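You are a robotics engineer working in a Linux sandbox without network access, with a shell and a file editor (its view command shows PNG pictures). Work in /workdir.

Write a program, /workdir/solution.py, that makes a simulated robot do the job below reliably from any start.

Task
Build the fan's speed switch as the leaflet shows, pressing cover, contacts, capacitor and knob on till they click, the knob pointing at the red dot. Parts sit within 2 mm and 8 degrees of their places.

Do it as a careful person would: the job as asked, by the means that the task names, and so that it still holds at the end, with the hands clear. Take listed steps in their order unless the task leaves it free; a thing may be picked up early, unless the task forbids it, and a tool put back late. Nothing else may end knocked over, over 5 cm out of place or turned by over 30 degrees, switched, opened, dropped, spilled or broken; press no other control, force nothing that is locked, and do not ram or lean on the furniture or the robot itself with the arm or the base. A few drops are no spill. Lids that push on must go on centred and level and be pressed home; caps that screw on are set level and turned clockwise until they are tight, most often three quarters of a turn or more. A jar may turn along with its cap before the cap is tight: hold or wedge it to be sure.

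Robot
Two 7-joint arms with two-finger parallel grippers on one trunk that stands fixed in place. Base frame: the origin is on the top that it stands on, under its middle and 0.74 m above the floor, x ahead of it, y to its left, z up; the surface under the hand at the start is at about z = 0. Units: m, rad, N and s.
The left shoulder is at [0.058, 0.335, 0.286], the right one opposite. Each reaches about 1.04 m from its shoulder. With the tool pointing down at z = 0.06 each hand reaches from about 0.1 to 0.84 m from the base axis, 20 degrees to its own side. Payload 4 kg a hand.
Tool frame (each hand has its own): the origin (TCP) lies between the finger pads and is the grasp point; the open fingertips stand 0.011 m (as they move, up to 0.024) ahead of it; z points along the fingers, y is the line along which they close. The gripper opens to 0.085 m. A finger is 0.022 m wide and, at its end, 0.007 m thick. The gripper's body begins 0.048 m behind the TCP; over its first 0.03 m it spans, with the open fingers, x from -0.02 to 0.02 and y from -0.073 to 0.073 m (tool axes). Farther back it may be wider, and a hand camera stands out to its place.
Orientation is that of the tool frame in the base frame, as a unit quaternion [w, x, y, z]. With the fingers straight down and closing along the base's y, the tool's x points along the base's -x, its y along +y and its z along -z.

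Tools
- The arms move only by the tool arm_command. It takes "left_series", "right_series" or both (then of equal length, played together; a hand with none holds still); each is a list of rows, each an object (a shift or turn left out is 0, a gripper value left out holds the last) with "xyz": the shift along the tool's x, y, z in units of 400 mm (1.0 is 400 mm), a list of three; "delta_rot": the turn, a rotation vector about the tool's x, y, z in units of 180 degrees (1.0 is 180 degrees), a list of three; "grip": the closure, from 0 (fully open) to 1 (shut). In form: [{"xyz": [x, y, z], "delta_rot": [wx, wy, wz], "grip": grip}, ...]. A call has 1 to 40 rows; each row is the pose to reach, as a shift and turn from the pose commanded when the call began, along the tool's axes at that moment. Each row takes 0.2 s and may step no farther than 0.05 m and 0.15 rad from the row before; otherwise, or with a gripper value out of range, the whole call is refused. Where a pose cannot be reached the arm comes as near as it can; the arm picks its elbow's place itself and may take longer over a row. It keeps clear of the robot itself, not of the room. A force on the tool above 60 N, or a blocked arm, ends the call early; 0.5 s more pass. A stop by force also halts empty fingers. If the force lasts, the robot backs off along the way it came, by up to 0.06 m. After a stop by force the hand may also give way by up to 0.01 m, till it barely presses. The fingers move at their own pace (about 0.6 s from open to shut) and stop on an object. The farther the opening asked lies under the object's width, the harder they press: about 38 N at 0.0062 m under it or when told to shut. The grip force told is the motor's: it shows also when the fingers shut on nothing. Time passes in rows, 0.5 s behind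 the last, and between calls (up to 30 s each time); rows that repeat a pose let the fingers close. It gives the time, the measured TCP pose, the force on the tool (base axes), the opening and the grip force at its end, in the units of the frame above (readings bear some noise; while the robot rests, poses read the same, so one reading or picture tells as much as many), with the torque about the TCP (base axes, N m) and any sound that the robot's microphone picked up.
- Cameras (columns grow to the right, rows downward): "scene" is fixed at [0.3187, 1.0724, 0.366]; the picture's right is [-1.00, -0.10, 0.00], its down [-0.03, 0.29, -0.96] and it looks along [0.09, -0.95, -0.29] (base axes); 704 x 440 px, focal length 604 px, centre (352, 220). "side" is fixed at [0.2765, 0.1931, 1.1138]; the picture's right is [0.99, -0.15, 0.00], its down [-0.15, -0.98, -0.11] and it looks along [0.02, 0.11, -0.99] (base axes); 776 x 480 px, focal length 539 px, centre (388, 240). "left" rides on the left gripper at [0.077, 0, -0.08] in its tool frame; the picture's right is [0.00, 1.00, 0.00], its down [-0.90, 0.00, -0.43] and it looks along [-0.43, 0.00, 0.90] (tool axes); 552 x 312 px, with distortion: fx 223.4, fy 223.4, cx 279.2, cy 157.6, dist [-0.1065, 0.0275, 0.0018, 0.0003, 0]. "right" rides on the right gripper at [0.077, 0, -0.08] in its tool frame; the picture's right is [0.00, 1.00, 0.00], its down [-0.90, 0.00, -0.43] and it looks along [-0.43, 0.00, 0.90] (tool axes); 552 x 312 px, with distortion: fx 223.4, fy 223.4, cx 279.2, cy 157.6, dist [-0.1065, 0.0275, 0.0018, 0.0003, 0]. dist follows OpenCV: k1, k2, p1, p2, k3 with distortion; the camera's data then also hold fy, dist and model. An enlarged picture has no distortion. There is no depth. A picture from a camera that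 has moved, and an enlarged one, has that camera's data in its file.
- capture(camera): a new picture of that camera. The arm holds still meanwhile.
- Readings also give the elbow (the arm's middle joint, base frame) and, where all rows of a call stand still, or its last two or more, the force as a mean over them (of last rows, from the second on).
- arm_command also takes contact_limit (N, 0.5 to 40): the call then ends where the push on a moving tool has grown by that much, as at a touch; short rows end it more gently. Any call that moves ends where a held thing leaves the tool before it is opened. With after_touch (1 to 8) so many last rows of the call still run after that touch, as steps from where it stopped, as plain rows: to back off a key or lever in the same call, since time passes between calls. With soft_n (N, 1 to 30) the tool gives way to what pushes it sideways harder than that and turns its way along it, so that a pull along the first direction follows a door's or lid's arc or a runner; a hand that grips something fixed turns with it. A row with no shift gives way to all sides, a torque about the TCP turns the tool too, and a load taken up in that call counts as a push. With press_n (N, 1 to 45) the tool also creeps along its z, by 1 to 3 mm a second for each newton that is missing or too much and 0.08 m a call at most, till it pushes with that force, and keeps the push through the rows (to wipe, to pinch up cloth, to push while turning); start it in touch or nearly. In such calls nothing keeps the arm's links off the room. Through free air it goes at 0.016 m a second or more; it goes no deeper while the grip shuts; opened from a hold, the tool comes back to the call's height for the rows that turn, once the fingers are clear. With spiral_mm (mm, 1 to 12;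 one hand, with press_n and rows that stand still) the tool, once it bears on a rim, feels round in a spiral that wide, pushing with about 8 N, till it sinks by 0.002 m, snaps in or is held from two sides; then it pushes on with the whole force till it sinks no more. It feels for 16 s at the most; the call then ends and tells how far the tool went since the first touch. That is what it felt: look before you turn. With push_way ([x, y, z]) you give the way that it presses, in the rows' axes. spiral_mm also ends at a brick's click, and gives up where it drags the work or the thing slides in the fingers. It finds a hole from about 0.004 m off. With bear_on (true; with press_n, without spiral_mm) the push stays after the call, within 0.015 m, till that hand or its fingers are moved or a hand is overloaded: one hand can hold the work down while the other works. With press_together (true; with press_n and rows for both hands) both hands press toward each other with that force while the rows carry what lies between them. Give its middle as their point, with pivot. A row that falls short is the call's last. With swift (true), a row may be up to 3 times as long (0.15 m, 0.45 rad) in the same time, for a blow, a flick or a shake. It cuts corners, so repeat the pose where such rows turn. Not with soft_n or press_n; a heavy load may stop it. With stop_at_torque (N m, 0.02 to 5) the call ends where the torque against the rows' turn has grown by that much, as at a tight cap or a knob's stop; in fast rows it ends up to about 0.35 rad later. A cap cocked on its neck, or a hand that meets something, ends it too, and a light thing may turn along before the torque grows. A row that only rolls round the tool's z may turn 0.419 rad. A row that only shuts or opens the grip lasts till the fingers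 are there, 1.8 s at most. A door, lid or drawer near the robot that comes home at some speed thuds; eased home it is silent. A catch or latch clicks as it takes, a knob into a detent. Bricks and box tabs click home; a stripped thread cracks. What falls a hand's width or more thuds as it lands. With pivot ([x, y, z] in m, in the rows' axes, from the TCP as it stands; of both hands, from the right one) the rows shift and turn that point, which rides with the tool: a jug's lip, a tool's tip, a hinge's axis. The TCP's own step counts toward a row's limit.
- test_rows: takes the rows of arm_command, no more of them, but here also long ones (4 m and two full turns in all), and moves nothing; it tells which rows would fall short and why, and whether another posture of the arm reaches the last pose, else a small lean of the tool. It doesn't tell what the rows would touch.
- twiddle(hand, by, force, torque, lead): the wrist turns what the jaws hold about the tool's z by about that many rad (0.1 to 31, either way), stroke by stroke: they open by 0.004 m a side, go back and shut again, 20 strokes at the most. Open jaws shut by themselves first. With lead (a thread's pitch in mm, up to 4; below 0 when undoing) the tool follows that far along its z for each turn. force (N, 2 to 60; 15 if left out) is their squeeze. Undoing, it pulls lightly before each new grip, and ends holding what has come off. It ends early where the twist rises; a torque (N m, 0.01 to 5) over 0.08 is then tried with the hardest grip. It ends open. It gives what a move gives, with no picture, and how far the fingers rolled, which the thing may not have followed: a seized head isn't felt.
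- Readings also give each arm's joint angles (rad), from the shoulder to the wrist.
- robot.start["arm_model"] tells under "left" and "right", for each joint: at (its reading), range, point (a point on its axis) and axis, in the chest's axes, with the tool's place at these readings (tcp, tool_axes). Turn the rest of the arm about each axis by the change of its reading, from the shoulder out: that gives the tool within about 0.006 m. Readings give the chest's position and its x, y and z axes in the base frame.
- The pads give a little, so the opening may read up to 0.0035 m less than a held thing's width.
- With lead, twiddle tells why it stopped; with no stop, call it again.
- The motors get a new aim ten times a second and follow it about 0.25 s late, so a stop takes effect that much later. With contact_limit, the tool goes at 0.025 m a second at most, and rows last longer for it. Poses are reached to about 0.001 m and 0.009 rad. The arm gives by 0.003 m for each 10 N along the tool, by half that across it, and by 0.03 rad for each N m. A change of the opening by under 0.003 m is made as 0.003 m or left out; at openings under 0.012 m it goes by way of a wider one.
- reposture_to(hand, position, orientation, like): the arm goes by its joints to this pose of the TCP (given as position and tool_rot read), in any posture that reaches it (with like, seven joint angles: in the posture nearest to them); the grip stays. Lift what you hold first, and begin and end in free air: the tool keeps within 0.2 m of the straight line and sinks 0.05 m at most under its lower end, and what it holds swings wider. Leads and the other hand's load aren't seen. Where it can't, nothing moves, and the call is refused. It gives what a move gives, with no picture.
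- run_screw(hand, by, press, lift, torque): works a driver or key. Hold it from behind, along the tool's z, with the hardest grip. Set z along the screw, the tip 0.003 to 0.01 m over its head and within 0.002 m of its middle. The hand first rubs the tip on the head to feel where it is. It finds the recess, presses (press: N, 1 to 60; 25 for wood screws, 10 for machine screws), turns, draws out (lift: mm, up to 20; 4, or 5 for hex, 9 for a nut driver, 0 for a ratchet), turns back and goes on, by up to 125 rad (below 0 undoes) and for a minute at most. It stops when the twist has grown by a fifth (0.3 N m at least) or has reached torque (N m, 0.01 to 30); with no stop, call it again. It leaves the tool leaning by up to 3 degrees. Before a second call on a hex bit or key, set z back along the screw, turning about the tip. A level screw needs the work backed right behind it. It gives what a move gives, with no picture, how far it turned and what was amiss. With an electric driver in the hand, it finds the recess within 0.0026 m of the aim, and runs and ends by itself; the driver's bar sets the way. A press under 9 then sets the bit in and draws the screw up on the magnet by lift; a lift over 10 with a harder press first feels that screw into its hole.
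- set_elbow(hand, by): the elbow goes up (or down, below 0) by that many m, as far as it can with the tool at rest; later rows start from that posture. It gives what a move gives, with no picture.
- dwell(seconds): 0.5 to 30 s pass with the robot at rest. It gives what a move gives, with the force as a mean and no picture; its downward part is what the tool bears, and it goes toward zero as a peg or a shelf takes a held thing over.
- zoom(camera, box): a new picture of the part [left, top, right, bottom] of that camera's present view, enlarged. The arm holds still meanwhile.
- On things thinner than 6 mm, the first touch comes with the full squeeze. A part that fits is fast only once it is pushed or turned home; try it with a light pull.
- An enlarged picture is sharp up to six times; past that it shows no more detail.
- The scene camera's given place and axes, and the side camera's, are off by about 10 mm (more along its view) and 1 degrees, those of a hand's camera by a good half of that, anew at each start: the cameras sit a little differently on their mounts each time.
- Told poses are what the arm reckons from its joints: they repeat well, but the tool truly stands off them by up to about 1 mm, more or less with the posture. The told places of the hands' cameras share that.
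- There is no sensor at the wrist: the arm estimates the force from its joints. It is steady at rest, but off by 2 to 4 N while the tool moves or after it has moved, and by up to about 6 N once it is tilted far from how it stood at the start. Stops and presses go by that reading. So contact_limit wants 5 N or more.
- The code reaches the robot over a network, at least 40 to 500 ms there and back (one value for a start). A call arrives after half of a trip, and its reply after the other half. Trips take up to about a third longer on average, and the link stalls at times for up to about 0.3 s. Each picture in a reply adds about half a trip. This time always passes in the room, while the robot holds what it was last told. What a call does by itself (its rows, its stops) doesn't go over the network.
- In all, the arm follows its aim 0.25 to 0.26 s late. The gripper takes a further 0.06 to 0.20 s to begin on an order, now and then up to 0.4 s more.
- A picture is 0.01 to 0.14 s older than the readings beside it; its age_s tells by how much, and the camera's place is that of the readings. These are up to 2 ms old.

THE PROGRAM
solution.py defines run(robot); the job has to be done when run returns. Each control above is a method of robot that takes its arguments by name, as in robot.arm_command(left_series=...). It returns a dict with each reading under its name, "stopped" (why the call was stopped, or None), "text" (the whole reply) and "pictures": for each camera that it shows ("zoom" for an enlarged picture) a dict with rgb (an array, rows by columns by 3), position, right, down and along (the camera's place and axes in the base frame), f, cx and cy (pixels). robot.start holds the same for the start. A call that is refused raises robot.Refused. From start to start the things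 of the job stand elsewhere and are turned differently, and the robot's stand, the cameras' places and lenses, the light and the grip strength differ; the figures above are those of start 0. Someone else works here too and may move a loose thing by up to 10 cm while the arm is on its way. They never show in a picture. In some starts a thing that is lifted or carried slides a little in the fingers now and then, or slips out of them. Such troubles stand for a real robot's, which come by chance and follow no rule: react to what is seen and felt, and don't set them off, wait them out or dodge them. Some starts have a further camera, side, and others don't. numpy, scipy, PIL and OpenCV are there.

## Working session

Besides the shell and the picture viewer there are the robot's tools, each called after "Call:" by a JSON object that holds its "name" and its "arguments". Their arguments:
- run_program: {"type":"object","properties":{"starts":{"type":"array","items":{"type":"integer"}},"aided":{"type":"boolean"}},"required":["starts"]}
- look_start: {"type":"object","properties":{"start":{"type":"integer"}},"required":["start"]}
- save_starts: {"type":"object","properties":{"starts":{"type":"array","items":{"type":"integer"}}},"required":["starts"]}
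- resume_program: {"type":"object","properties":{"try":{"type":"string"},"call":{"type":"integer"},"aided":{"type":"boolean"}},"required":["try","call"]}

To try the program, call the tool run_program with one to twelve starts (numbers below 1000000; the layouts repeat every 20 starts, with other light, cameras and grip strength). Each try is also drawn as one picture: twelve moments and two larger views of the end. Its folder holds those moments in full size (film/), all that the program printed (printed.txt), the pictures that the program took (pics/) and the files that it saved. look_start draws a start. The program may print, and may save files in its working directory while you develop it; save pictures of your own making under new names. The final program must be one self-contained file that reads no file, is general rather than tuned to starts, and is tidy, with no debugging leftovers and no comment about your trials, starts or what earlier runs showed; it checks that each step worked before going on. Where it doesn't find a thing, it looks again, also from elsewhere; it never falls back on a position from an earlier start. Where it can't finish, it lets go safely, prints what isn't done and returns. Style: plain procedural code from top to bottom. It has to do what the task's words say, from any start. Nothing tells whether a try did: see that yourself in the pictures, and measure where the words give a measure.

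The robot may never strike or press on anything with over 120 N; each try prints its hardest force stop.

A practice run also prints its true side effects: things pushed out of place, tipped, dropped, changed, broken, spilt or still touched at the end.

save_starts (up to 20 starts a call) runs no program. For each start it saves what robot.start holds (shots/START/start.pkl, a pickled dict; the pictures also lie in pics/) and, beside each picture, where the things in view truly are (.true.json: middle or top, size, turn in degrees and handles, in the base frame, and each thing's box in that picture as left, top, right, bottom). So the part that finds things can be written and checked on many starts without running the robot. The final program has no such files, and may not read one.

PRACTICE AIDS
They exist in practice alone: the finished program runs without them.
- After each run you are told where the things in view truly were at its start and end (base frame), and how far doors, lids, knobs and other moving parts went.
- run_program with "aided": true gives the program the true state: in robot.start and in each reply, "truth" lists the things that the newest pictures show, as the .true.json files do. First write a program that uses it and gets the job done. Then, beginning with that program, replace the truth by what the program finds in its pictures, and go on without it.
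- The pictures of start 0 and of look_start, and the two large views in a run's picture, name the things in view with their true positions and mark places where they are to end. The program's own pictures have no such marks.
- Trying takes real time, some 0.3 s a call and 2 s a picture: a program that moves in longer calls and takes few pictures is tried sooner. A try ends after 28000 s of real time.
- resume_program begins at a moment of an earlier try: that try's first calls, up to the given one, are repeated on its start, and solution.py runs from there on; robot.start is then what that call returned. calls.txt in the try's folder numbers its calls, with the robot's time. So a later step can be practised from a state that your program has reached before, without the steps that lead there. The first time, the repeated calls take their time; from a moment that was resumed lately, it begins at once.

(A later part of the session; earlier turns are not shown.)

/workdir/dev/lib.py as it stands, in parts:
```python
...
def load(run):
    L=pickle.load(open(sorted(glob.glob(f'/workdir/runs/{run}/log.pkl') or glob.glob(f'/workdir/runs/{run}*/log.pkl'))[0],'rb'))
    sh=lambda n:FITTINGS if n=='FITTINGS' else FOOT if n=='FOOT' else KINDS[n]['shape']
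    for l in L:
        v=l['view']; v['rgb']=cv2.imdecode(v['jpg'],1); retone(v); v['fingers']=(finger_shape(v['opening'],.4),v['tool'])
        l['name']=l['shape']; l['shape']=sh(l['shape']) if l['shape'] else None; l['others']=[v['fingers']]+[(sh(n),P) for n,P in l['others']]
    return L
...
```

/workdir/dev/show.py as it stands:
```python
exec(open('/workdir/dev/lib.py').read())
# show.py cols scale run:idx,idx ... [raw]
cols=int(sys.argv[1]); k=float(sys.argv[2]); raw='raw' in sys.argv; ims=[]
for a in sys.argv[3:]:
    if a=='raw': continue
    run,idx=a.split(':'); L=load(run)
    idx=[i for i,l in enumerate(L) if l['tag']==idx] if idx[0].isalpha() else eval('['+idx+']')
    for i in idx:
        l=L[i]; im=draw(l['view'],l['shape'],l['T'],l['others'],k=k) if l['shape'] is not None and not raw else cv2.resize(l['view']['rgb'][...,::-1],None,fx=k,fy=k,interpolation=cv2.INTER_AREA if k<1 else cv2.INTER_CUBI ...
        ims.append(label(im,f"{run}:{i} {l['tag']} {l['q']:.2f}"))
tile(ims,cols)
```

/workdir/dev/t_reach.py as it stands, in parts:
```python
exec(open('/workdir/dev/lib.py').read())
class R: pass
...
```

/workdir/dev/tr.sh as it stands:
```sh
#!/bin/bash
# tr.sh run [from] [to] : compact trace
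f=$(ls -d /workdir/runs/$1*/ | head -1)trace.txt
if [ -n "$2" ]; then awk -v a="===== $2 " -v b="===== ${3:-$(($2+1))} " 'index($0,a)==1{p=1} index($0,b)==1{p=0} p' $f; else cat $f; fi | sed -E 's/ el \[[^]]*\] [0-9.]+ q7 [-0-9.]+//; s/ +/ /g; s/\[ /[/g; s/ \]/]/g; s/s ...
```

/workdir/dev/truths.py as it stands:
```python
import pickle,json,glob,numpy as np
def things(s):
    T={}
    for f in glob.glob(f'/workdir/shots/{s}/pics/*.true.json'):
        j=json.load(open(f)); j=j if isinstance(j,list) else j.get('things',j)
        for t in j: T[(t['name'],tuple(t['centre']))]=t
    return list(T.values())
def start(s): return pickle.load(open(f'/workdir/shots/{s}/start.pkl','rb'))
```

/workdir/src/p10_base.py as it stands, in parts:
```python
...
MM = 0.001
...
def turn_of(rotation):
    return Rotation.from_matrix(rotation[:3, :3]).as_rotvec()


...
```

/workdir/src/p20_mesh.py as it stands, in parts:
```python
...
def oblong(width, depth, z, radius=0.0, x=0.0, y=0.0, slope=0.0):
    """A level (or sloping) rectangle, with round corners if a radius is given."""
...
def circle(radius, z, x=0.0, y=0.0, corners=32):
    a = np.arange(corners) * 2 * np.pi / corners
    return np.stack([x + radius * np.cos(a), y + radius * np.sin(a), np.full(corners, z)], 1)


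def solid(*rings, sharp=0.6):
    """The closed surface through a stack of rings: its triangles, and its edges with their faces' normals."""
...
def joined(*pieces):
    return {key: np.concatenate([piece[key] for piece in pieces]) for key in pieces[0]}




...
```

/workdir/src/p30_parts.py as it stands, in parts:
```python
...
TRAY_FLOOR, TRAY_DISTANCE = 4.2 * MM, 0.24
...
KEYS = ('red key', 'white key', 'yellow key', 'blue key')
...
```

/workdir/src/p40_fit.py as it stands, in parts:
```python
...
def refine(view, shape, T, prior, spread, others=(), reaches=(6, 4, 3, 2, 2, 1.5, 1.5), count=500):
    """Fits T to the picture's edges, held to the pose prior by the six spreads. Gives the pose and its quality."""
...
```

```bash
cd /workdir; dev/tr.sh 021_start61 11 12| grep -v unreach | tail -22 | cut -c1-220; echo; dev/tr.sh 021_start54 10 11 | tail -22| cut -c1-220; echo; dev/tr.sh 021_start58 13 14 | cut -c1-250
```

```text
 locate#95 sight_held contact q 0.65 d [-0.1 5.3 -3.5 472.3 18. 18.3] 0.1s
 hold [0.2 0.1 0.] [4.2 -0.5 -15.4] TRUE [0.5 -0.5 0.5] 2
 locate#96 sight_foot FITTINGS q 0.85 d [-0.1 -0.2 -0.1 0.1 -0. -0.] 0.1s
 send l set_in 8 cl10 to [244.5 -102.7 58.4] err [0.4 -1. 2.] F [1.0, -2.6, 5.7] op 0.012 t 389.7
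 out [1.1 0.6 2.3 2.1 -6.6 2.7] True False
 out [1.1 0.6 2.3 2.1 -6.6 2.7] True False
 send l let_go 2 gap 0.0152 to [244.5 -102.7 58.4] err [0.3 -0.9 1.9] F [0.2, -1.8, 0.7] op 0.0148 t 391.3
 send l lift_clear 6 to [244.5 -102.7 100.] err [0.3 -0.1 -0.1] F [1.1, -1.0, 1.0] op 0.0148 t 393.0
 locate#97 sits_right contact q 0.78 d [-0. 0. 2. -7.9 -4.3 -9.1] 0.1s
 sits True TRUE [0.5 0.8 13.3] [0.025, 0.049] 0
 choose press_home left cost 0.4 gap 0 lean [0. 0.] rolls [0.99] 0.2s
 send l press_home 4 gap 0.0000 to [241.3 -102.4 100.] err [0.3 -0.1 0.7] F [-0.2, -1.0, 1.1] op 0.0 t 394.8
 locate#98 sight_foot FITTINGS q 0.82 d [0. 0.1 0. 0. -0.1 -0.7] 0.1s
 send l press_home 12 cl7 to [241.4 -102.4 69.] err [0.2 -0.3 4.1] F [-0.2, -1.5, 2.9] op 0.0 ["TOUCH row 12] t 398.0
 send l press_home 5 {'press_n': 16} to [241.4 -102.4 73.1] err [0.6 -1.9 -0.7] F [-1.2, 0.4, 15.6] op 0.0 t 399.6
 send l press_home 5 {'press_n': 26} to [242. -104.3 67.4] err [-0.2 -0.7 4.8] F [-2.8, 1.9, 25.5] op 0.0 t 401.1
 send l press_home 5 {'press_n': 36} to [241.8 -105. 64.] err [-0.1 0. 8.1] F [-4.2, 4.9, 35.5] op 0.0 t 402.7
 send l press_home 5 {'press_n': 45} to [241.7 -105. 60.7] err [-0.3 -0.1 11.3] F [-5.4, 8.1, 45.2] op 0.0 t 404.2
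 send l do_step 4 to [241.4 -105.1 55.5] err [0. -0.1 16.5] F [-5.4, 8.6, 47.4] op 0.0 t 405.6
 send l lift_clear 6 to [241.4 -105.1 100.] err [0.4 1.7 -7.5] F [1.5, -1.8, 0.9] op 0.0 t 407.4
!!! TROUBLE press_home the contact does not snap in
real 697 s

 locate#90 sight_held contact q 0.67 d [0.3 6. -0.6 405.1 -1.4 10.7] 0.1s
 hold [0.5 0.4 0.] [-5.7 -1. -13.9] TRUE [0.1 0.1 -0.4] 0
 locate#91 sight_foot FITTINGS q 0.78 d [0.1 -0.2 -0.1 -0. 0. 0.4] 0.1s
 send r set_in 8 cl10 to [198.5 142.7 57.9] err [0.5 0.1 1.9] F [0.6, -1.8, 5.4] op 0.012 t 381.2
 out [-0. 0.4 2.2 -3. -3.7 -3.3] True False
 out [-0. 0.4 2.2 -3. -3.7 -3.3] True False
 send r let_go 2 gap 0.0152 to [198.5 142.7 57.9] err [0.5 0.1 1.9] F [0.7, -0.3, 0.8] op 0.0149 t 383.2
 send r lift_clear 6 to [198.5 142.7 100.] err [0.6 -0.4 0.3] F [-0.3, -3.0, 1.5] op 0.0149 t 385.2
 locate#92 sits_right contact q 0.79 d [-0. 0. 2.8 -11.9 -0.1 -9.6] 0.1s
 sits True TRUE [0.4 0.1 14.1] [0.025, 0.049] 0
 choose press_home right cost 0.4 gap 0 lean [0. 0.] rolls [-1.26] 0.4s
 send r press_home 2 gap 0.0000 to [198.9 142.4 100.] err [0. -0.1 -0.1] F [-0.7, -2.1, 1.4] op 0.0 t 386.9
 locate#93 sight_foot FITTINGS q 0.76 d [-0.2 0.3 0.1 -0. -0. -0.1] 0.1s
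 send r press_home 13 cl7 to [199.1 142.6 68.3] err [0.5 0.4 5.] F [-0.5, -3.3, 3.4] op 0.0 ["TOUCH row 12] t 390.6
 send r press_home 5 {'press_n': 16} to [199.1 142.6 73.3] err [0.8 2. -0.9] F [-0.9, -4.0, 17.1] op 0.0 t 392.3
 send r press_home 5 {'press_n': 26} to [199.9 144.6 66.9] err [-0.2 0.4 5.3] F [-2.3, -7.3, 26.8] op 0.0 t 394.0
 send r press_home 5 {'press_n': 36} to [199.7 145. 63.6] err [-0.3 0.1 8.4] F [-3.0, -10.6, 36.5] op 0.0 t 395.7
 send r press_home 5 {'press_n': 45} to [199.4 145.1 60.3] err [0. 0. 11.7] F [-3.8, -11.7, 43.7] op 0.0 t 397.4
 send r do_step 4 to [199.4 145.1 56.] err [0. 0.1 16.] F [-4.2, -13.0, 47.4] op 0.0 t 398.9
 send r lift_clear 6 to [199.4 145.1 100.] err [-0.1 -2.3 -8.2] F [0.9, -1.7, 0.5] op 0.0 t 400.9
!!! TROUBLE press_home the contact does not snap in
real 641 s

===== 13 capacitor t 409.2 call 294
 choose pick_up right cost 0.7 gap 32 lean [-0. 0.] rolls [-0.8 -1.57] 0.2s
 send r pick_up 8 gap 0.0320 to [442.1 -262. 100.] err [0.2 0. -0.2] F [0.6, 0.9, -0.4] op 0.0321 t 411.9
 send r pick_up 7 gap 0.0320 to [495.3 -326.9 100.] err [0.5 0.4 -0.4] F [-1.0, -0.2, -0.1] op 0.0321 t 413.9
 locate#102 sight_part capacitor q 0.90 d [-0.1 0.7 -0.3 -0. -0.1 -0.3] 0.1s
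 send r pick_up 15 cl10 to [495.7 -326.4 41.2] err [-0.6 0.4 -0.1] F [-0.3, -0.4, -0.2] op 0.0321 t 417.7
 locate#103 sight_part capacitor q 0.92 d [-0.6 -0. -0.2 -0. -0.2 -0.9] 0.1s
 send r pick_up 2 gap 0.0000 to [495.7 -326.4 41.2] err [-0.3 0.4 0.3] F [-0.2, -0.4, 0.1] op 0.02 t 419.1
 send r hover 8 to [465.9 -272.3 112.4] err [-0.1 1. 0.3] F [0.2, -1.6, -0.8] op 0.02 t 421.3
 send r hover 7 to [376.6 -110. 112.4] err [-0.7 0.5 -0.7] F [-0.5, -1.4, 0.1] op 0.02 t 423.3
 locate#104 sight_foot FITTINGS q 0.85 d [-0. 0.3 0.2 0.1 -0. 0.7] 0.1s
 send r hover 11 cl10 to [376.7 -109.8 73.9] err [0.4 0.2 -0.7] F [-0.1, -0.2, -0.1] op 0.02 t 426.3
 locate#105 sight_held capacitor q 0.64 d [-0.2 -0.1 -0. -3.7 0.3 -0.7] 0.0s
 locate#106 sight_held capacitor q 0.89 d [6.7 -0.1 -0. 0.7 -396.3 -0.4] 0.1s
 hold [-0.2 0.1 0.] [-3.7 -0.3 0.7] TRUE [0.6 -0.5 0.3] 0
 locate#107 sight_foot FITTINGS q 0.89 d [-0.2 0.2 0. 0. -0.1 -0.1] 0.1s
 send r set_in 9 cl10 to [376.9 -109.7 61.3] err [0. 0.3 6.1] F [-0.1, -1.0, 1.2] op 0.02 ["TOUCH row 8] t 429.0
 out [-0.2 0.1 6.4 -2.7 -1.5 1.4] False False
 send r set_in 5 {'press_n': 12, 'spiral_mm': 2.5} to [376.9 -109.7 67.4] err [-0.2 -0.2 -0.6] F [-1.6, 1.9, 5.7] op 0.02 ['the right tool went since the first touch: [-0.0001, -0.0003, -0.0006]'] t 446.0
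 out [0. -0.2 5.8 2.6 1.3 10.4] False False
!!! TROUBLE set_in the capacitor does not go in
 send r lift_clear 6 to [376.7 -109.9 112.4] err [-0.2 -2.7 -1.4] F [0.6, 0.6, -1.1] op 0.02 t 447.8
 send r put_back 10 to [495.7 -326.4 112.4] err [-1.2 -0.8 -0.1] F [-0.1, -0.4, -1.3] op 0.02 t 450.4
 send r put_back 18 cl8 to [495.7 -326.4 41.2] err [-0.9 -0.1 0.3] F [-0.3, 0.3, 1.5] op 0.02 t 454.6
 send r let_go 2 gap 0.0280 to [495.7 -326.4 41.2] err [-0.9 -0.1 0.3] F [0.3, 0.1, 0.2] op 0.0284 t 455.8
 send r lift_clear 7 to [495.7 -326.4 100.] err [-0.5 -0.4 -0.1] F [0.1, -1.4, -0.9] op 0.0284 t 457.7
 send r go_over 6 gap 0.0850 to [495.7 -356.4 170.] err [-0.3 -0.5 0.3] F [-0.9, -0.1, -1.5] op 0.0848 t 460.3
 mosaic#108 [495.7 -326.4 41.2]
 parts [('capacitor', [494.9, -327.2, 4.1], 135, 0.82), ('knob', [556.9, -389.8, 4.2], -46, 0.8)] 0.4s
 odd truth []
 choose pick_up right cost 0.7 gap 32 lean [0. -0.] rolls [-0.8 -1.57] 0.8s
 send r pick_up 4 gap 0.0320 to [494.9 -327.2 100.] err [-0.8 -0.1 -0.6] F [-0.4, -0.1, -1.0] op 0.0324 t 463.3
 locate#109 sight_part capacitor q 0.89 d [-0.4 0.5 -0.3 -0.1 0. -0.4] 0.1s
 send r pick_up 15 cl10 to [495. -326.5 41.1] err [0. -0.4 -0.5] F [0.3, -0.7, 1.5] op 0.0324 t 467.3
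 locate#110 sight_part capacitor q 0.93 d [-0.3 0. -0.2 -0. 0. -0.7] 0.1s
 send r pick_up 2 gap 0.0000 to [495. -326.5 41.1] err [0.1 -0.4 -0.1] F [0.4, -0.6, 1.8] op 0.02 t 468.9
 send r hover 8 to [465.5 -272.4 112.1] err [0.1 0.4 -0.2] F [1.0, -0.4, -1.2] op 0.02 t 471.1
 send r hover 7 to [377.2 -110.2 112.1] err [-1.1 -0. -0.2] F [-1.7, 0.7, -1.4] op 0.02 t 473.1
 locate#111 sight_foot FITTINGS q 0.84 d [0.3 -0.1 0.1 0. 0. 0.1] 0.1s
 send r hover 11 cl10 to [377.3 -110.5 73.8] err [-0.6 -0.4 -0.4] F [-0.9, 0.7, -1.1] op 0.02 t 476.1
 locate#112 sight_held capacitor q 0.67 d [0.4 -0.1 -0. -1.4 0.7 1.1] 0.0s
 locate#113 sight_held capacitor q 0.90 d [7. -0. -0.2 6.5 -395. 3.5] 0.1s
 hold [0.4 0.1 0.] [-1.4 -0.7 -1.1] TRUE [0. -0.7 -0.2] 1
 locate#114 sight_foot FITTINGS q 0.88 d [-0.2 0.2 0.1 0. -0.1 -0.3] 0.1s
 send r set_in 9 cl10 to [377.2 -109.8 61.2] err [0. -0.3 5.7] F [-0.2, 0.8, 0.2] op 0.02 ["TOUCH row 9] t 478.9
 out [0.2 -0.1 6. 0.4 1.6 6.1] False False
 send r set_in 5 {'press_n': 12, 'spiral_mm': 2.5} to [377.2 -109.8 66.9] err [0. -0.6 -0.5] F [-2.6, 4.1, 8.0] op 0.02 ['the right tool went since the first touch: [0.0, -0.0003, -0.0004]'] t 496.2
 out [0.2 -0.1 5.5 6.5 7.1 14.1] True False
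 send r let_go 2 gap 0.0260 to [377.2 -110.4 63.8] err [0. 0. 2.9] F [-1.3, 0.0, 0.0] op 0.0257 t 497.8
 send r lift_clear 5 to [377.2 -110.4 100.] err [-1.2 -2.5 -1.1] F [-0.7, -0.6, -0.2] op 0.0257 t 499.4
 locate#115 sits_right capacitor q 0.91 d [0. -0. 5.5 17.2 3.5 13.] 0.1s
 sits True TRUE [0.1 -0.2 20.2] [0.029, 0.059] 1
 choose press_home right cost 0.5 gap 0 lean [0. 0.] rolls [-1.57] 0.3s
 send r press_home 4 gap 0.0000 to [377.1 -109.8 100.] err [0.7 -0.1 -0.4] F [-0.9, -0.5, -0.3] op 0.0 t 501.1
 locate#116 sight_foot FITTINGS q 0.77 d [0.1 -0. -0. 0. -0. 0.5] 0.1s
 send r press_home 11 cl7 to [377.1 -109.9 74.1] err [0.4 -0. 8.5] F [-0.7, -0.2, 0.6] op 0.0 ["TOUCH row 10] t 503.9
 send r press_home 5 {'press_n': 16} to [377.1 -109.9 82.6] err [1.8 0.9 -0.7] F [-2.1, -0.9, 16.8] op 0.0 t 505.5
 send r press_home 5 {'press_n': 26} to [378.9 -109. 76.5] err [1.3 1. 3.8] F [-1.0, -0.3, 25.1] op 0.0 t 507.1
 send r press_home 5 {'press_n': 36} to [380.2 -108. 72.3] err [1. 0.4 7.5] F [-2.1, -2.0, 35.4] op 0.0 t 508.6
 send r press_home 5 {'press_n': 45} to [381.2 -107.6 68.5] err [0.1 0.1 11.1] F [-4.6, -3.4, 45.6] op 0.0 t 510.2
 send r do_step 4 to [381.3 -107.5 63.] err [0.1 0. 16.6] F [-4.8, -2.6, 47.6] op 0.0 t 511.6
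 send r lift_clear 5 to [381.3 -107.5 100.] err [-3.8 -2.1 -5.6] F [-0.1, 0.6, -1.3] op 0.0 t 513.2
!!! TROUBLE press_home the capacitor does not snap in
real 965 s
```

```bash
cd /workdir; for r in runs/019* runs/02[01]*; do echo $r; grep -h "  hold " $r/trace.txt | python -c "
import sys,re,numpy as np
for l in sys.stdin:
    v=[np.array(x.split(),float) for x in re.findall(r'\[([^\]]*)\]',l)]
    if abs(v[0]).max()>1.2 or abs(v[1]).max()>50 or (len(v)>2 and abs(v[2]).max()>1.8): print('   ',l.strip())
"; grep -h "spiral\|TROUBLE" $r/trace.txt | sed -E 's/ el \[[^]]*\] [0-9.]+ q7 [-0-9.]+//; s/ +/ /g' | cut -c1-200 | uniq | head -5; done; for r in 54 40 43; do grep -B4 -A8 "not where" runs/021_start$r/trace.txt | grep "locate\|parts \|mosaic" | cut -c1-330; done
```

```text
runs/019_start22
 send l set_in 5 {'press_n': 12, 'spiral_mm': 2.5} to [366.6 252. 82.8] err [ 0.7 0.8 -11.7] F [0.2, -1.0, -0.1] op 0.0249 ['the left tool went since the first touch: [-0.0001, 0.0013, 0.0001]', 'stop
runs/020_start39
 send r set_in 5 {'press_n': 12, 'spiral_mm': 2.5} to [204.1 133.5 64.4] err [ 0.5 0.2 -4.2] F [2.3, -2.9, 10.2] op 0.0119 ['the right tool went since the first touch: [0.0005, 0.0, -0.0039]'] t 494.8
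!!! TROUBLE press_home the contact does not snap in
runs/020_start41
!!! TROUBLE choose_grip no arm can take the contact to its place
!!! TROUBLE do_step the contact could not be set in
runs/021_start40
    hold [ 0.3 -0.5 -0. ] [ 5.5 -0.3 -5.9] TRUE [-1.9  0.1 -0.2] 2
    hold [-0.5  0.1  0. ] [-8.   0.8 -0.1] TRUE [-1.9 -0.3  0.6] 0
 send l set_in 5 {'press_n': 12, 'spiral_mm': 2.5} to [304.4 238.6 77.4] err [ -0.5 0.2 -25.1] F [-1.7, 0.3, -0.3] op 0.0127 ['the left tool went since the first touch: [-0.0005, 0.0004, -0.0248]', 's
 send l set_in 5 {'press_n': 12, 'spiral_mm': 2.5} to [320.9 257.3 83.2] err [ 0.1 1.8 -11.6] F [-1.2, 1.6, 1.6] op 0.0247 ['the left tool went since the first touch: [-0.0002, 0.001, 0.0]', 'stopped 
 send l set_in 5 {'press_n': 12, 'spiral_mm': 2.5} to [304.2 237.6 82.8] err [ -0.6 1. -11.7] F [1.5, 0.5, 1.9] op 0.0247 ['the left tool went since the first touch: [-0.0007, 0.0006, -0.0117]', 'stop
 send l set_in 5 {'press_n': 12, 'spiral_mm': 2.5} to [286.8 217.7 82.7] err [ 0.3 3. -11.4] F [-0.5, 1.7, -0.4] op 0.0247 ['the left tool went since the first touch: [-0.0001, 0.0022, 0.0]', 'stopped
 send l set_in 5 {'press_n': 12, 'spiral_mm': 2.5} to [364. 222.3 63.6] err [-0.2 0.4 -5.1] F [-2.1, 1.1, 1.1] op 0.012 ['the left tool went since the first touch: [-0.0004, 0.0006, -0.0053]', 'heard:
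runs/021_start43
!!! TROUBLE sight_part the spring is not where it was
 send l set_in 5 {'press_n': 12, 'spiral_mm': 2.5} to [334.6 250.3 77.6] err [ 0.8 1.7 -24.8] F [1.3, 0.6, 0.5] op 0.0125 ['the left tool went since the first touch: [0.0002, 0.0012, 0.0]', 'stopped i
 send l set_in 5 {'press_n': 12, 'spiral_mm': 2.5} to [353.7 268.7 83.5] err [ 1.3 1.1 -11.9] F [0.3, -1.2, 0.9] op 0.0249 ['the left tool went since the first touch: [-0.0001, 0.0007, 0.0001]', 'stop
 send l set_in 5 {'press_n': 12, 'spiral_mm': 2.5} to [373.9 210.9 62.5] err [-0.3 -0.1 -2.9] F [0.1, 0.7, 1.2] op 0.0119 ['the left tool went since the first touch: [-0.0008, -0.0007, 0.0001]', 'stop
 send l set_in 5 {'press_n': 12, 'spiral_mm': 2.5} to [355.7 192.7 62.9] err [ 0.7 0. -3.7] F [-5.6, -3.8, 10.7] op 0.0119 ['the left tool went since the first touch: [0.0007, 0.0004, -0.0037]'] t 393
runs/021_start54
    hold [0.  0.5 0. ] [ 3.5 -0.4  0.4] TRUE [-2.   0.2  0.2] 0
!!! TROUBLE sight_part the latch bar is not where it was
!!! TROUBLE press_home the contact does not snap in
runs/021_start58
 send r set_in 5 {'press_n': 12, 'spiral_mm': 2.5} to [ 324.3 -199.5 83.4] err [ -0.9 0.9 -11.8] F [-0.2, 0.6, 1.0] op 0.0248 ['the right tool went since the first touch: [-0.0009, -0.0001, -0.0119]',
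 send r set_in 5 {'press_n': 12, 'spiral_mm': 2.5} to [ 376.9 -109.7 67.4] err [-0.2 -0.2 -0.6] F [-1.6, 1.9, 5.7] op 0.02 ['the right tool went since the first touch: [-0.0001, -0.0003, -0.0006]'] t 
!!! TROUBLE set_in the capacitor does not go in
 send r set_in 5 {'press_n': 12, 'spiral_mm': 2.5} to [ 377.2 -109.8 66.9] err [ 0. -0.6 -0.5] F [-2.6, 4.1, 8.0] op 0.02 ['the right tool went since the first touch: [0.0, -0.0003, -0.0004]'] t 496.2
!!! TROUBLE press_home the capacitor does not snap in
runs/021_start61
 send l set_in 5 {'press_n': 12, 'spiral_mm': 2.5} to [247.8 -77.5 65.2] err [ 0.3 -0.7 -3.7] F [-1.9, 1.3, 6.7] op 0.012 ['the left tool went since the first touch: [-0.0003, -0.0002, 0.0001]'] t 360
!!! TROUBLE press_home the contact does not snap in
  locate#6 sight_part latch bar q 0.69 d [-0.4 -0.1 -0.   0.  -0.  -5.5] 0.1s
  locate#7 sight_part latch bar q 0.11 d [ -0.8   2.5   0.    0.   -0.  -34.7] 0.1s
  mosaic#8 [323.7 358.9   4.2]
  parts [('blue key', [252.1, 383.3, 4.2], 88, 0.77), ('red key', [250.8, 339.3, 4.2], 88, 0.75), ('yellow key', [249.3, 295.8, 4.2], 88, 0.73), ('white key', [253.5, 427.0, 4.2], 88, 0.62), ('latch bar', [279.2, 315.1, 4.2], 84, 0.52), ('spring', [191.4, 385.5, 4.2], 0, 0.51), ('contact', [450.4, 224.6, 0.0], 95, 0.44), ('sprin
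  locate#100 sight_part capacitor q 0.01 d [-2.8  3.5  0.   0.   0.  59. ] 0.1s
  mosaic#101 [242.7  66.8   4.2]
  parts [('capacitor', [274.6, -13.5, 4.1], 66, 0.79), ('knob', [181.6, 4.9, 4.2], -136, 0.62)] 0.3s
  locate#102 sight_part capacitor q 0.80 d [ 0.1 -0.3 -0.3 -0.  -0.   2.9] 0.1s
  locate#20 sight_part spring q 0.70 d [-0.5 -0.6 -0.  -0.  -0.  58.7] 0.1s
  locate#21 sight_part spring q 0.04 d [ 0.4 -3.1  0.  -0.   0.  -0.5] 0.2s
  locate#22 sight_part spring q 0.68 d [-0.9  0.1  0.  -0.   0.  62.2] 0.1s
  locate#23 sight_part spring q 0.63 d [ -0.3   0.1   0.    0.   -0.1 -29.3] 0.2s
```

```bash
cd /workdir; grep mount runs/021_start4[03]/trace.txt; dev/tr.sh 021_start40 5 9 | grep -v "lift_clear\|choose\|sight_part\|send l pick_up" | cut -c1-260
```

```text
runs/021_start40/trace.txt:  mount left 4 rms 0.30 [ 0.6 -4.8 11.2 12.5 -3.5 -1.3] foot [347.3 219.    0. ] -130.56
runs/021_start43/trace.txt:  mount left 4 rms 0.26 [-3.7  5.5  3.   8.3  2.8  1. ] foot [357.4 209.8   0. ] -136.14
===== 5 red key t 183.5 call 116
 send l hover 13 to [338.2 278.1 108.8] err [-0.6 -0.1 -0.] F [0.9, 2.9, 0.4] op 0.0247 t 197.0
 locate#43 sight_foot FITTINGS q 0.75 d [0.1 0. 0.1 0.1 -0.3 0.] 0.1s
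 send l hover 8 cl10 to [338.1 277.9 88.6] err [-0. 0.2 -0.5] F [-1.4, 1.7, -0.5] op 0.0247 t 199.9
 locate#44 sight_held red key q 0.78 d [-0.3 -0.1 -0. 2.7 -0.3 3.9] 0.0s
 locate#45 sight_held red key q 0.84 d [-5.8 -0.1 -0.4 4. 419.9 2.8] 0.1s
 hold [0.3 -0.1 0.] [-2.7 -0.3 -3.9] TRUE [-0.3 -0. -0.2] 0
 locate#46 sight_foot FITTINGS q 0.75 d [-0.1 0. -0.1 -0. -0.2 -0.6] 0.1s
 send l set_in 11 cl10 to [338.1 277.6 70.8] err [0.2 0.7 0.1] F [-1.3, 0.5, 1.0] op 0.0247 t 204.0
 out [-0.7 -0.2 0.4 3.5 1.5 -0.8] True False
 out [-0.7 -0.2 0.4 3.5 1.5 -0.8] True False
 send l let_go 2 gap 0.0307 to [338.1 277.6 70.8] err [0.1 0.7 0.1] F [-1.2, 0.3, -0.1] op 0.0307 t 205.4
 locate#47 sits_right red key q 0.62 d [-0. 0. 0.1 -20.9 7.5 -12.2] 0.0s
 sits True TRUE [0.3 -0.2 13.3] [0.037, 0.062] 0
===== 6 white key t 207.0 call 131
 send l hover 9 to [510. 381.7 109.] err [0.3 -0.1 0.4] F [-0.1, 0.8, 0.5] op 0.0247 t 219.7
 send l hover 8 to [321. 257.8 109.] err [-0.1 0.3 -0.1] F [-0.4, 0.5, 2.0] op 0.0247 t 222.1
 locate#50 sight_foot FITTINGS q 0.75 d [0. 0. -0.4 0. -0.2 -0.3] 0.1s
 send l hover 8 cl10 to [321. 257.8 88.3] err [-0.1 -0.1 -0.5] F [-0.5, -0.3, -1.6] op 0.0247 t 225.0
 locate#51 sight_held white key q 0.52 d [-0.5 -0. -0. 4.3 0. -1.8] 0.0s
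 locate#52 sight_held white key q 0.68 d [-6.1 -0.1 -0. 0.2 425.4 -3.2] 0.1s
 hold [0.5 -0. 0.] [-4.3 0. 1.8] TRUE [-0.4 -0.1 0.3] 0
 locate#53 sight_foot FITTINGS q 0.77 d [-0.1 0.1 0.1 0. -0.2 0.6] 0.1s
 send l set_in 11 cl10 to [320.9 257.3 70.7] err [0. 0.5 12.5] F [-0.6, 1.1, 1.6] op 0.0247 ["TOUCH row 7] t 228.3
 out [-0.5 -0.3 12.8 -1.1 2.5 -2.4] False False
 send l set_in 5 {'press_n': 12, 'spiral_mm': 2.5} to [320.9 257.3 83.2] err [0.1 1.8 -11.6] F [-1.2, 1.6, 1.6] op 0.0247 ['the left tool went since the first touch: [-0.0002, 0.001, 0.0]', 'stopped in row 5 (left hand): it sank and bears again, or is held fro
 out [-1.4 -0.6 1.2 12.4 -1.5 -9.5] True False
 send l let_go 2 gap 0.0307 to [321. 259.1 71.6] err [-0.1 0.1 -0.1] F [-1.2, 1.6, 0.5] op 0.0307 t 236.6
 locate#54 sits_right white key q 0.68 d [-0. -0.1 0.4 3.1 -10. -7.7] 0.0s
 sits True TRUE [-0.1 -0.8 13.6] [0.037, 0.062] 0
===== 7 yellow key t 238.2 call 148
 send l hover 13 to [304.5 238.4 109.1] err [-0.7 0.4 0.] F [-1.9, 1.3, 0.3] op 0.0247 t 252.1
 locate#57 sight_foot FITTINGS q 0.77 d [0.3 -0.1 0.1 0.1 -0.2 0.3] 0.1s
 send l hover 8 cl10 to [304.2 238.2 88.6] err [-0.1 0.3 0.1] F [-1.4, 0.7, -0.6] op 0.0247 t 255.0
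 locate#58 sight_held yellow key q 0.63 d [-0.5 0. -0. 8.3 -0. 6.] 0.0s
 locate#59 sight_held yellow key q 0.80 d [-6.2 0.1 -0.1 11.8 424.5 3.9] 0.1s
 hold [0.5 0. 0.] [-8.3 -0. -6.] TRUE [-0.7 0.3 0.2] 1
 locate#60 sight_foot FITTINGS q 0.76 d [-0.1 0.1 -0. 0.1 -0.3 -0.2] 0.1s
 send l set_in 11 cl10 to [304.2 237.6 70.8] err [-0.1 0.8 12.] F [-1.2, 1.2, 2.0] op 0.0247 ["TOUCH row 7] t 258.4
 out [-0.5 -0.4 12.3 7.4 -1.9 -1.8] False False
 send l set_in 5 {'press_n': 12, 'spiral_mm': 2.5} to [304.2 237.6 82.8] err [-0.6 1. -11.7] F [1.5, 0.5, 1.9] op 0.0247 ['the left tool went since the first touch: [-0.0007, 0.0006, -0.0117]', 'stopped in row 5 (left hand): it sank and bears again, or is held
 out [-0.6 -0.7 0.6 13.5 6.4 2.6] True False
 send l let_go 2 gap 0.0307 to [303.6 238.6 71.1] err [0. 0. 0.] F [0.1, 0.5, 0.6] op 0.0307 t 264.9
 locate#61 sits_right yellow key q 0.71 d [0. -0.2 0.1 6.2 7.8 -4.] 0.1s
 sits True TRUE [-0.1 -0.8 13.5] [0.037, 0.062] 0
===== 8 blue key t 266.5 call 164
 send l hover 9 to [485.3 342.7 108.7] err [-0.7 -0.2 0.1] F [-1.4, 1.0, -0.7] op 0.0247 t 280.4
 send l hover 8 to [287.4 218.4 108.7] err [-0.5 0. 0.] F [-2.6, 0.3, 1.2] op 0.0247 t 282.8
 locate#64 sight_foot FITTINGS q 0.74 d [0. -0.1 0.4 0.1 -0.2 0.1] 0.1s
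 send l hover 8 cl10 to [287.4 218.4 88.5] err [0. -0.1 -0.1] F [-3.2, -1.0, 0.2] op 0.0247 t 285.7
 locate#65 sight_held blue key q 0.61 d [-0.8 0.1 -0. 7.2 -1.2 6.8] 0.0s
 locate#66 sight_held blue key q 0.78 d [-6.1 -0.1 -0.5 3.4 421.9 5.4] 0.1s
 hold [0.8 0.1 0.] [-7.2 -1.2 -6.8] TRUE [-0.9 -0. 0.3] 0
 locate#67 sight_foot FITTINGS q 0.74 d [0.1 -0. 0. 0. -0.2 0.2] 0.1s
 send l set_in 11 cl10 to [286.8 217.7 70.8] err [0.6 0.7 11.9] F [-1.8, -0.3, 0.5] op 0.0247 ["TOUCH row 8] t 289.1
 out [-0.9 0.1 12.2 3.6 0.5 -1.3] False False
 send l set_in 5 {'press_n': 12, 'spiral_mm': 2.5} to [286.8 217.7 82.7] err [0.3 3. -11.4] F [-0.5, 1.7, -0.4] op 0.0247 ['the left tool went since the first touch: [-0.0001, 0.0022, 0.0]', 'stopped in row 5 (left hand): it sank and bears again, or is held fr
 out [-2. -1.3 0.8 14.7 -13.5 -1.2] True False
 send l let_go 2 gap 0.0307 to [287.1 220.7 71.3] err [0. 0.1 -0.1] F [-0.6, 1.7, -1.2] op 0.0307 t 299.3
 locate#68 sits_right blue key q 0.53 d [-0. -0. -1.1 36.1 -6.7 9.1] 0.1s
 sits True TRUE [-0.7 -1.3 13.1] [0.037, 0.062] 0
```

```bash
cd /workdir; cat > dev/outs.py <<'E'
import sys,re,glob,numpy as np
for f in sorted(sum([glob.glob('/workdir/runs/'+a+'*/trace.txt') for a in sys.argv[1:]],[])):
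    row=[]
    for blk in open(f).read().split('===== ')[1:]:
        o=re.findall(r'  out \[([^\]]*)\]',blk); h=re.findall(r'  hold \[([^\]]*)\]',blk)
        p=re.findall(r'sight_held [a-z ]+ q ([0-9.]+) d \[([^\]]*)\]',blk)
        if not o: continue
        v=np.array(o[-1].split(),float); d=np.array(p[-1][1].split(),float)[3:5]; d=d[abs(d).argmax()]
        row.append('%s%s(%+.1f,%+.1f|%+.1f,%+.0f)'%(blk.split()[1][:3],'*' if 'spiral' in blk else ' ',v[0],v[1],float(h[-1].split()[0]),abs(d)-400))
    print(f.split('/')[-2][-7:]); print('  ',' '.join(row[:5])); print('  ',' '.join(row[5:10])); print('  ',' '.join(row[10:]))
E
python dev/outs.py 019 020 021
```

```text
start22
   lat (+0.3,+0.1|+0.3,-70) spr (+0.0,-0.1|-0.5,+5) spr (+0.1,-0.1|-0.2,-83) spr (-0.1,-0.0|-0.2,-59) spr (+0.1,-0.3|-0.1,-58)
   red (+0.2,+0.3|+0.3,+18) whi*(-0.7,+0.4|+0.0,+25) yel (-0.4,+0.3|-0.1,+26) blu (-0.4,+0.4|+0.1,+22) cov (-0.4,+0.3|+0.3,+4)
   con (-0.3,-0.1|+0.5,+15) con (-0.1,+0.5|+0.0,+71) con (-0.2,+0.4|-0.2,+37) cap (+0.0,+0.2|+0.4,+36) kno (+0.2,+0.5|+0.4,+1)
start39
   lat (+0.0,+0.7|-0.1,-86) spr (-0.3,-0.2|+0.6,-30) spr (+0.0,-0.1|+0.4,+15) spr (-0.2,-0.1|-0.2,-85) spr (-0.3,-0.1|+0.5,-96)
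   red (-0.4,+0.0|+0.4,+26) whi (-0.3,-0.3|-0.2,+16) yel (+0.0,+0.4|-0.0,+29) blu (-0.1,+0.1|+0.4,+19) cov (+0.0,+0.4|-0.0,+3)
   con*(+0.1,+0.3|+0.0,-3)
start41
   lat (+0.4,+0.9|-0.7,+73) spr (-0.3,-0.0|+0.4,-85) spr (-0.2,+0.1|-0.0,-69) spr (-0.6,-0.0|+0.6,+10) spr (-0.1,+0.4|-0.2,-37)
   red (-0.9,+0.4|+0.4,+11) whi (-0.9,+0.3|+0.4,+10) yel (-0.6,+0.1|+0.7,+16) blu (-0.7,+0.5|+0.2,+20) cov (-0.1,+0.3|+0.6,-3)
   con (+0.4,+0.6|+0.1,+16)
start40
   lat (-0.4,-0.4|-0.4,+1) spr (-0.5,-0.3|-0.6,-33) spr (-0.4,-0.2|-0.2,+67) spr*(+0.1,-0.6|-0.3,-10) spr (-0.1,-0.4|-0.4,-8)
   red (-0.7,-0.2|+0.3,+20) whi*(-1.4,-0.6|+0.5,+25) yel*(-0.6,-0.7|+0.5,+24) blu*(-2.0,-1.3|+0.8,+22) cov (-0.4,+0.1|+0.6,-1)
   con*(-0.2,-0.7|-0.3,+5) con*(-0.1,-0.8|-0.7,+3) con (-0.9,+0.3|+0.3,+71) cap*(+0.1,-0.7|+0.2,+0) kno (+0.1,+0.5|-0.5,-12)
start43
   lat (-0.7,-0.1|+0.5,+4) spr (-0.4,+0.3|+0.5,-100) spr*(-1.5,-0.4|+0.5,-52) spr (-0.2,+0.6|+0.5,-81) spr (+0.0,+0.1|-0.2,-61)
   red*(-1.5,+0.4|+0.8,+14) whi (-0.8,-0.0|+0.6,+12) yel (-0.4,+0.2|+0.8,+23) blu (-0.7,+0.1|+0.3,+25) cov (-0.1,+0.7|+0.6,+1)
   con*(-0.3,+0.1|+0.2,-6) con*(-0.2,+0.1|-0.4,+46) con (-0.0,-0.2|-0.1,+4) cap (-0.2,-0.1|+0.9,-4) kno (-0.1,+1.0|+0.6,-10)
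start54
   lat (-0.1,-0.4|-0.1,+0) spr (-0.4,+0.2|-0.2,-99) spr (-0.2,-0.3|+0.2,-97) spr (-0.3,+0.3|+0.0,-108) spr (-0.1,+0.3|+0.6,-111)
   red (-0.9,+0.9|+0.4,+23) whi (-0.7,+0.7|+0.2,+9) yel (-0.4,+0.7|+0.4,+17) blu (-0.3,+0.5|+0.1,+14) cov (-0.1,+0.8|+0.3,+4)
   con (-0.0,+0.4|+0.5,+5)
start58
   lat (-0.8,-0.1|+0.5,-5) spr (+0.3,-0.2|+0.4,-136) spr (-0.3,-0.2|-0.6,+6) spr (-0.3,+0.0|-0.6,-39) spr (+0.1,-0.1|+0.4,-42)
   red (-1.0,+0.0|+0.6,+17) whi*(-1.3,-0.2|+0.9,+16) yel (+0.5,-0.1|+0.4,+10) blu (-0.9,+0.3|+0.9,+19) cov (-0.0,+0.4|-0.1,+0)
   con (+0.1,+0.6|+0.7,+7) con (-0.5,+0.8|+0.6,+7) con (+0.3,+0.6|+0.3,+51) cap*(+0.2,-0.1|+0.4,-5)
start61
   lat (+0.5,+0.6|+0.6,+34) spr (+0.5,+0.6|-0.0,-0) spr (+0.2,-0.1|+0.2,-40) spr (+0.4,+0.5|+0.6,+8) spr (+0.2,-0.0|-0.2,-30)
   red (+1.2,+0.6|+0.7,+17) whi (-1.0,+0.2|+0.8,+22) yel (-0.5,-0.4|+0.8,+24) blu (-1.1,+0.1|+0.4,+20) cov (-0.4,-0.0|+0.4,+5)
   con*(+0.8,+0.4|+0.6,-15) con (+1.1,+0.6|+0.2,+72)
```

```bash
cd /workdir; python dev/show.py 2 1.5 021_start40:58,59 021_start40:56,61; python - <<'E'
import cv2; print(cv2.imread('/workdir/dev/m.png').shape)
E
```

```text
(944, 1656, 3)
```

View /workdir/dev/m.png

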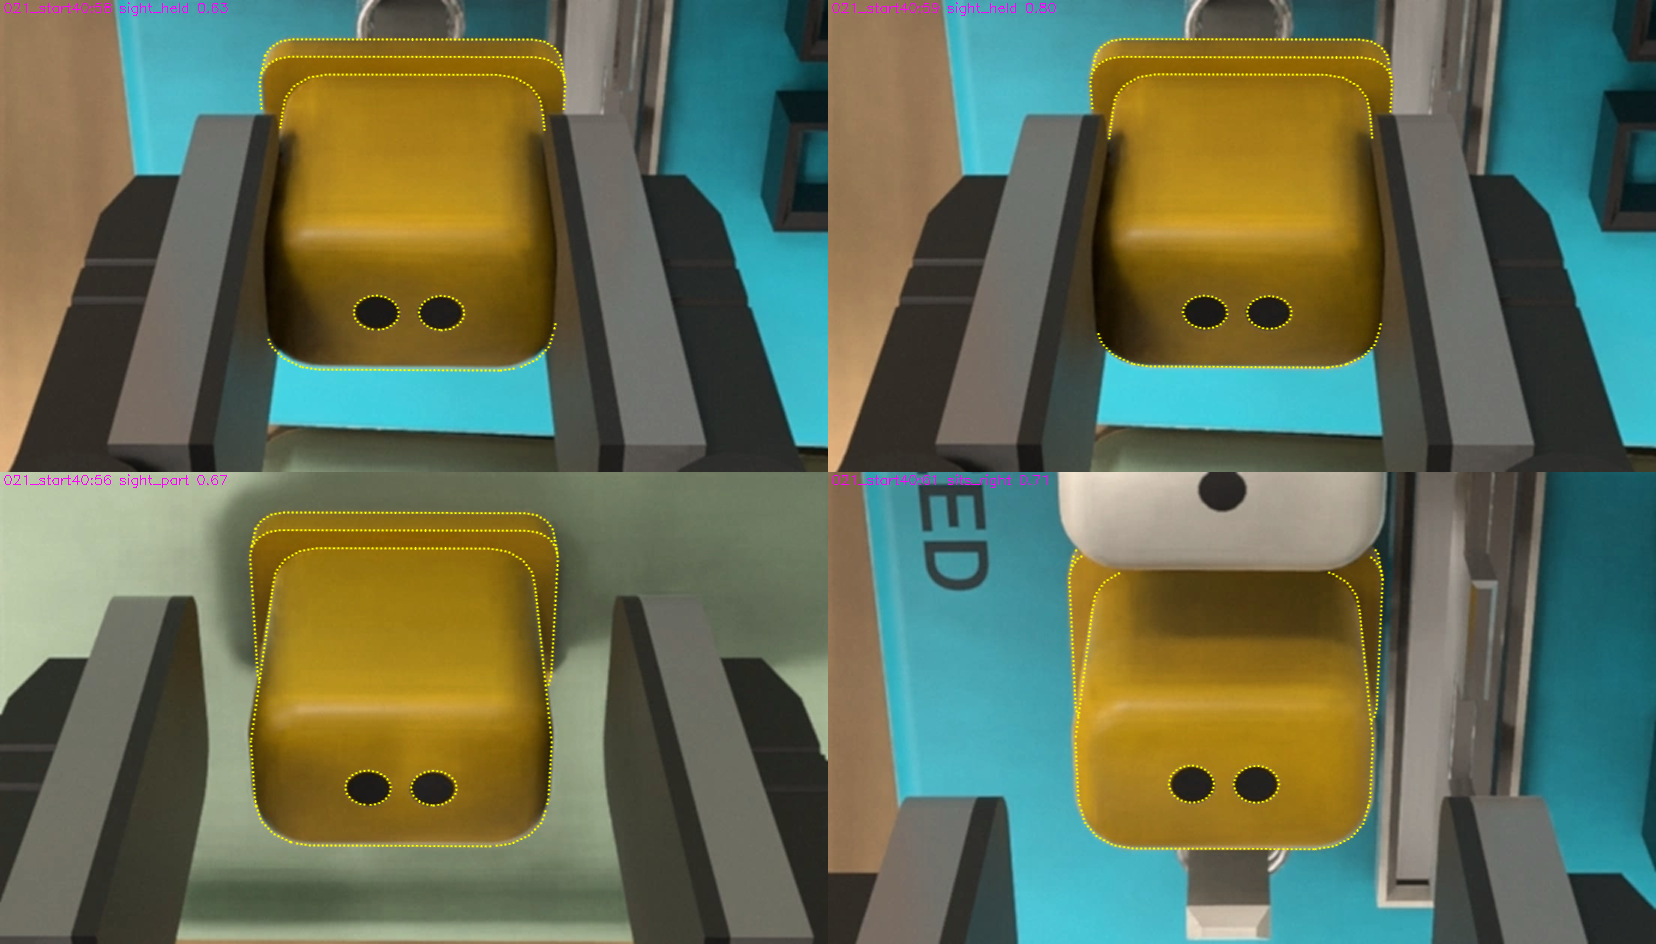

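```bash
cd /workdir; cat > dev/fit_key.py <<'E'
exec(open('/workdir/dev/lib.py').read())
from multiprocessing import Pool
V=[]
for run in ('019_start22','020_start39','020_start41','021_start40','021_start43','021_start54','021_start58','021_start61'):
    L=load(run)
    for i,l in enumerate(L):
        if l['name'] in KEYS and l['tag']=='sight_part' and l['q']>0.5: V.append(l)
        if l['name'] in KEYS and l['tag']=='sight_held' and L[i-1]['tag']!='sight_held': V.append(l)
print(len(V))
names='fw fd fh fr bw bd br tw td tr H r dz dr ds'.split()
p0=np.array([20,29,3,3,16,25,4.4,15.1,24.4,4.6,25.1,2,0,1.85,5.3])
def shape(p,dots):
    fw,fd,fh,fr,bw,bd,br,tw,td,tr,H,r,dz,dr,ds=p
    rings=[oblong(bw,bd,fh,br)]+[oblong(tw-2*r*(1-np.cos(a)),td-2*r*(1-np.cos(a)),H-r+r*np.sin(a),max(.5,tr-r*(1-np.cos(a)))) for a in np.linspace(0,np.pi/2,4)]
    marks=[circle(dr,H+dz,y=ds*(i-(dots-1)/2),corners=16) for i in range(dots)] or [circle(3.6,H+dz,corners=16),circle(2.55,H+dz,corners=16)]
    return joined(solid(oblong(fw,fd,0,fr),oblong(fw,fd,fh,fr)),solid(*rings,sharp=0.7),*map(marking,marks))
def score(p,show=False):
    S=[shape(p,d) for d in range(4)]; Q=[];P=[]
    for l in V:
        s=S[KEYS.index(l['name'])]
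        T,q=refine(l['view'],s,l['T'],l['T'],(2*MM,2*MM,1*MM,.002,.002,.05) if l['tag']=='sight_part' else (2*MM,2*MM,1*MM,.02,.002,.05),l['others'][:1],(4,3,2,2,1.5,1.5),300); Q.append(q)
        if show:
            T2,_=refine(l['view'],s,T,T,(2*MM,2*MM,1*MM,.03,.03,.05),l['others'][:1],(3,2,2,1.5,1.5,1.5),300)
            P.append((T[2,3]-TRAY_FLOOR if l['tag']=='sight_part' else np.nan,turn_of(l['view']['tool'][:3,:3].T@T2[:3,:3]@T[:3,:3].T@l['view']['tool'][:3,:3])[1]))
    if show: print('q %.3f'%np.mean(Q),'dz,pitch',np.nanmean(P,0)*1e3,np.nanstd(P,0)*1e3)
    return np.mean(Q)
score(p0,True); p=p0.copy()
import os
with Pool(os.cpu_count()) as pool:
  for h in (.3,.3,.2,.2,.1,.1):
    for k in range(2,len(p)):
        if names[k]=='bd': continue
        c=[p+np.eye(len(p))[k]*h*j for j in (-1,0,1,2,-2)]; q=pool.map(score,c); p=c[int(np.argmax(q))]
    print(dict(zip(names,p.round(2).tolist()))); score(p,True)
E
nproc; time OMP_NUM_THREADS=1 timeout 560 python dev/fit_key.py
```

```text
2
96
q 0.750 dz,pitch [0.045 9.127] [0.383 5.305]
{'fw': 20.0, 'fd': 29.0, 'fh': 3.0, 'fr': 3.0, 'bw': 16.0, 'bd': 25.0, 'br': 4.7, 'tw': 14.8, 'td': 24.7, 'tr': 4.9, 'H': 25.4, 'r': 2.3, 'dz': 0.0, 'dr': 1.85, 'ds': 5.3}
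q 0.795 dz,pitch [0.028 1.018] [0.471 4.34 ]
{'fw': 20.0, 'fd': 29.0, 'fh': 3.0, 'fr': 3.0, 'bw': 16.0, 'bd': 25.0, 'br': 4.7, 'tw': 15.1, 'td': 24.7, 'tr': 4.9, 'H': 25.4, 'r': 2.3, 'dz': 0.0, 'dr': 1.85, 'ds': 5.3}
q 0.801 dz,pitch [-0.175  0.365] [0.434 3.673]
{'fw': 20.0, 'fd': 29.0, 'fh': 3.0, 'fr': 3.0, 'bw': 16.0, 'bd': 25.0, 'br': 4.7, 'tw': 15.1, 'td': 24.7, 'tr': 4.9, 'H': 25.4, 'r': 2.5, 'dz': 0.0, 'dr': 1.85, 'ds': 5.3}
q 0.802 dz,pitch [ 0.011 -0.349] [0.467 3.924]
{'fw': 20.0, 'fd': 29.0, 'fh': 3.0, 'fr': 3.0, 'bw': 16.0, 'bd': 25.0, 'br': 4.7, 'tw': 15.3, 'td': 24.9, 'tr': 5.1, 'H': 25.4, 'r': 2.7, 'dz': 0.0, 'dr': 1.85, 'ds': 5.3}
q 0.808 dz,pitch [-0.047  0.154] [0.455 3.152]
{'fw': 20.0, 'fd': 29.0, 'fh': 3.0, 'fr': 3.0, 'bw': 15.9, 'bd': 25.0, 'br': 4.7, 'tw': 15.5, 'td': 25.0, 'tr': 5.0, 'H': 25.4, 'r': 2.9, 'dz': 0.0, 'dr': 1.85, 'ds': 5.2}
q 0.820 dz,pitch [-0.095  0.468] [0.447 2.955]
{'fw': 20.0, 'fd': 29.0, 'fh': 3.0, 'fr': 3.0, 'bw': 15.9, 'bd': 25.0, 'br': 4.7, 'tw': 15.6, 'td': 25.0, 'tr': 5.0, 'H': 25.4, 'r': 3.0, 'dz': 0.0, 'dr': 1.85, 'ds': 5.2}
q 0.822 dz,pitch [-0.084  0.239] [0.436 2.946]
real	3m17.370s
user	5m13.629s
sys	0m1.022s
```

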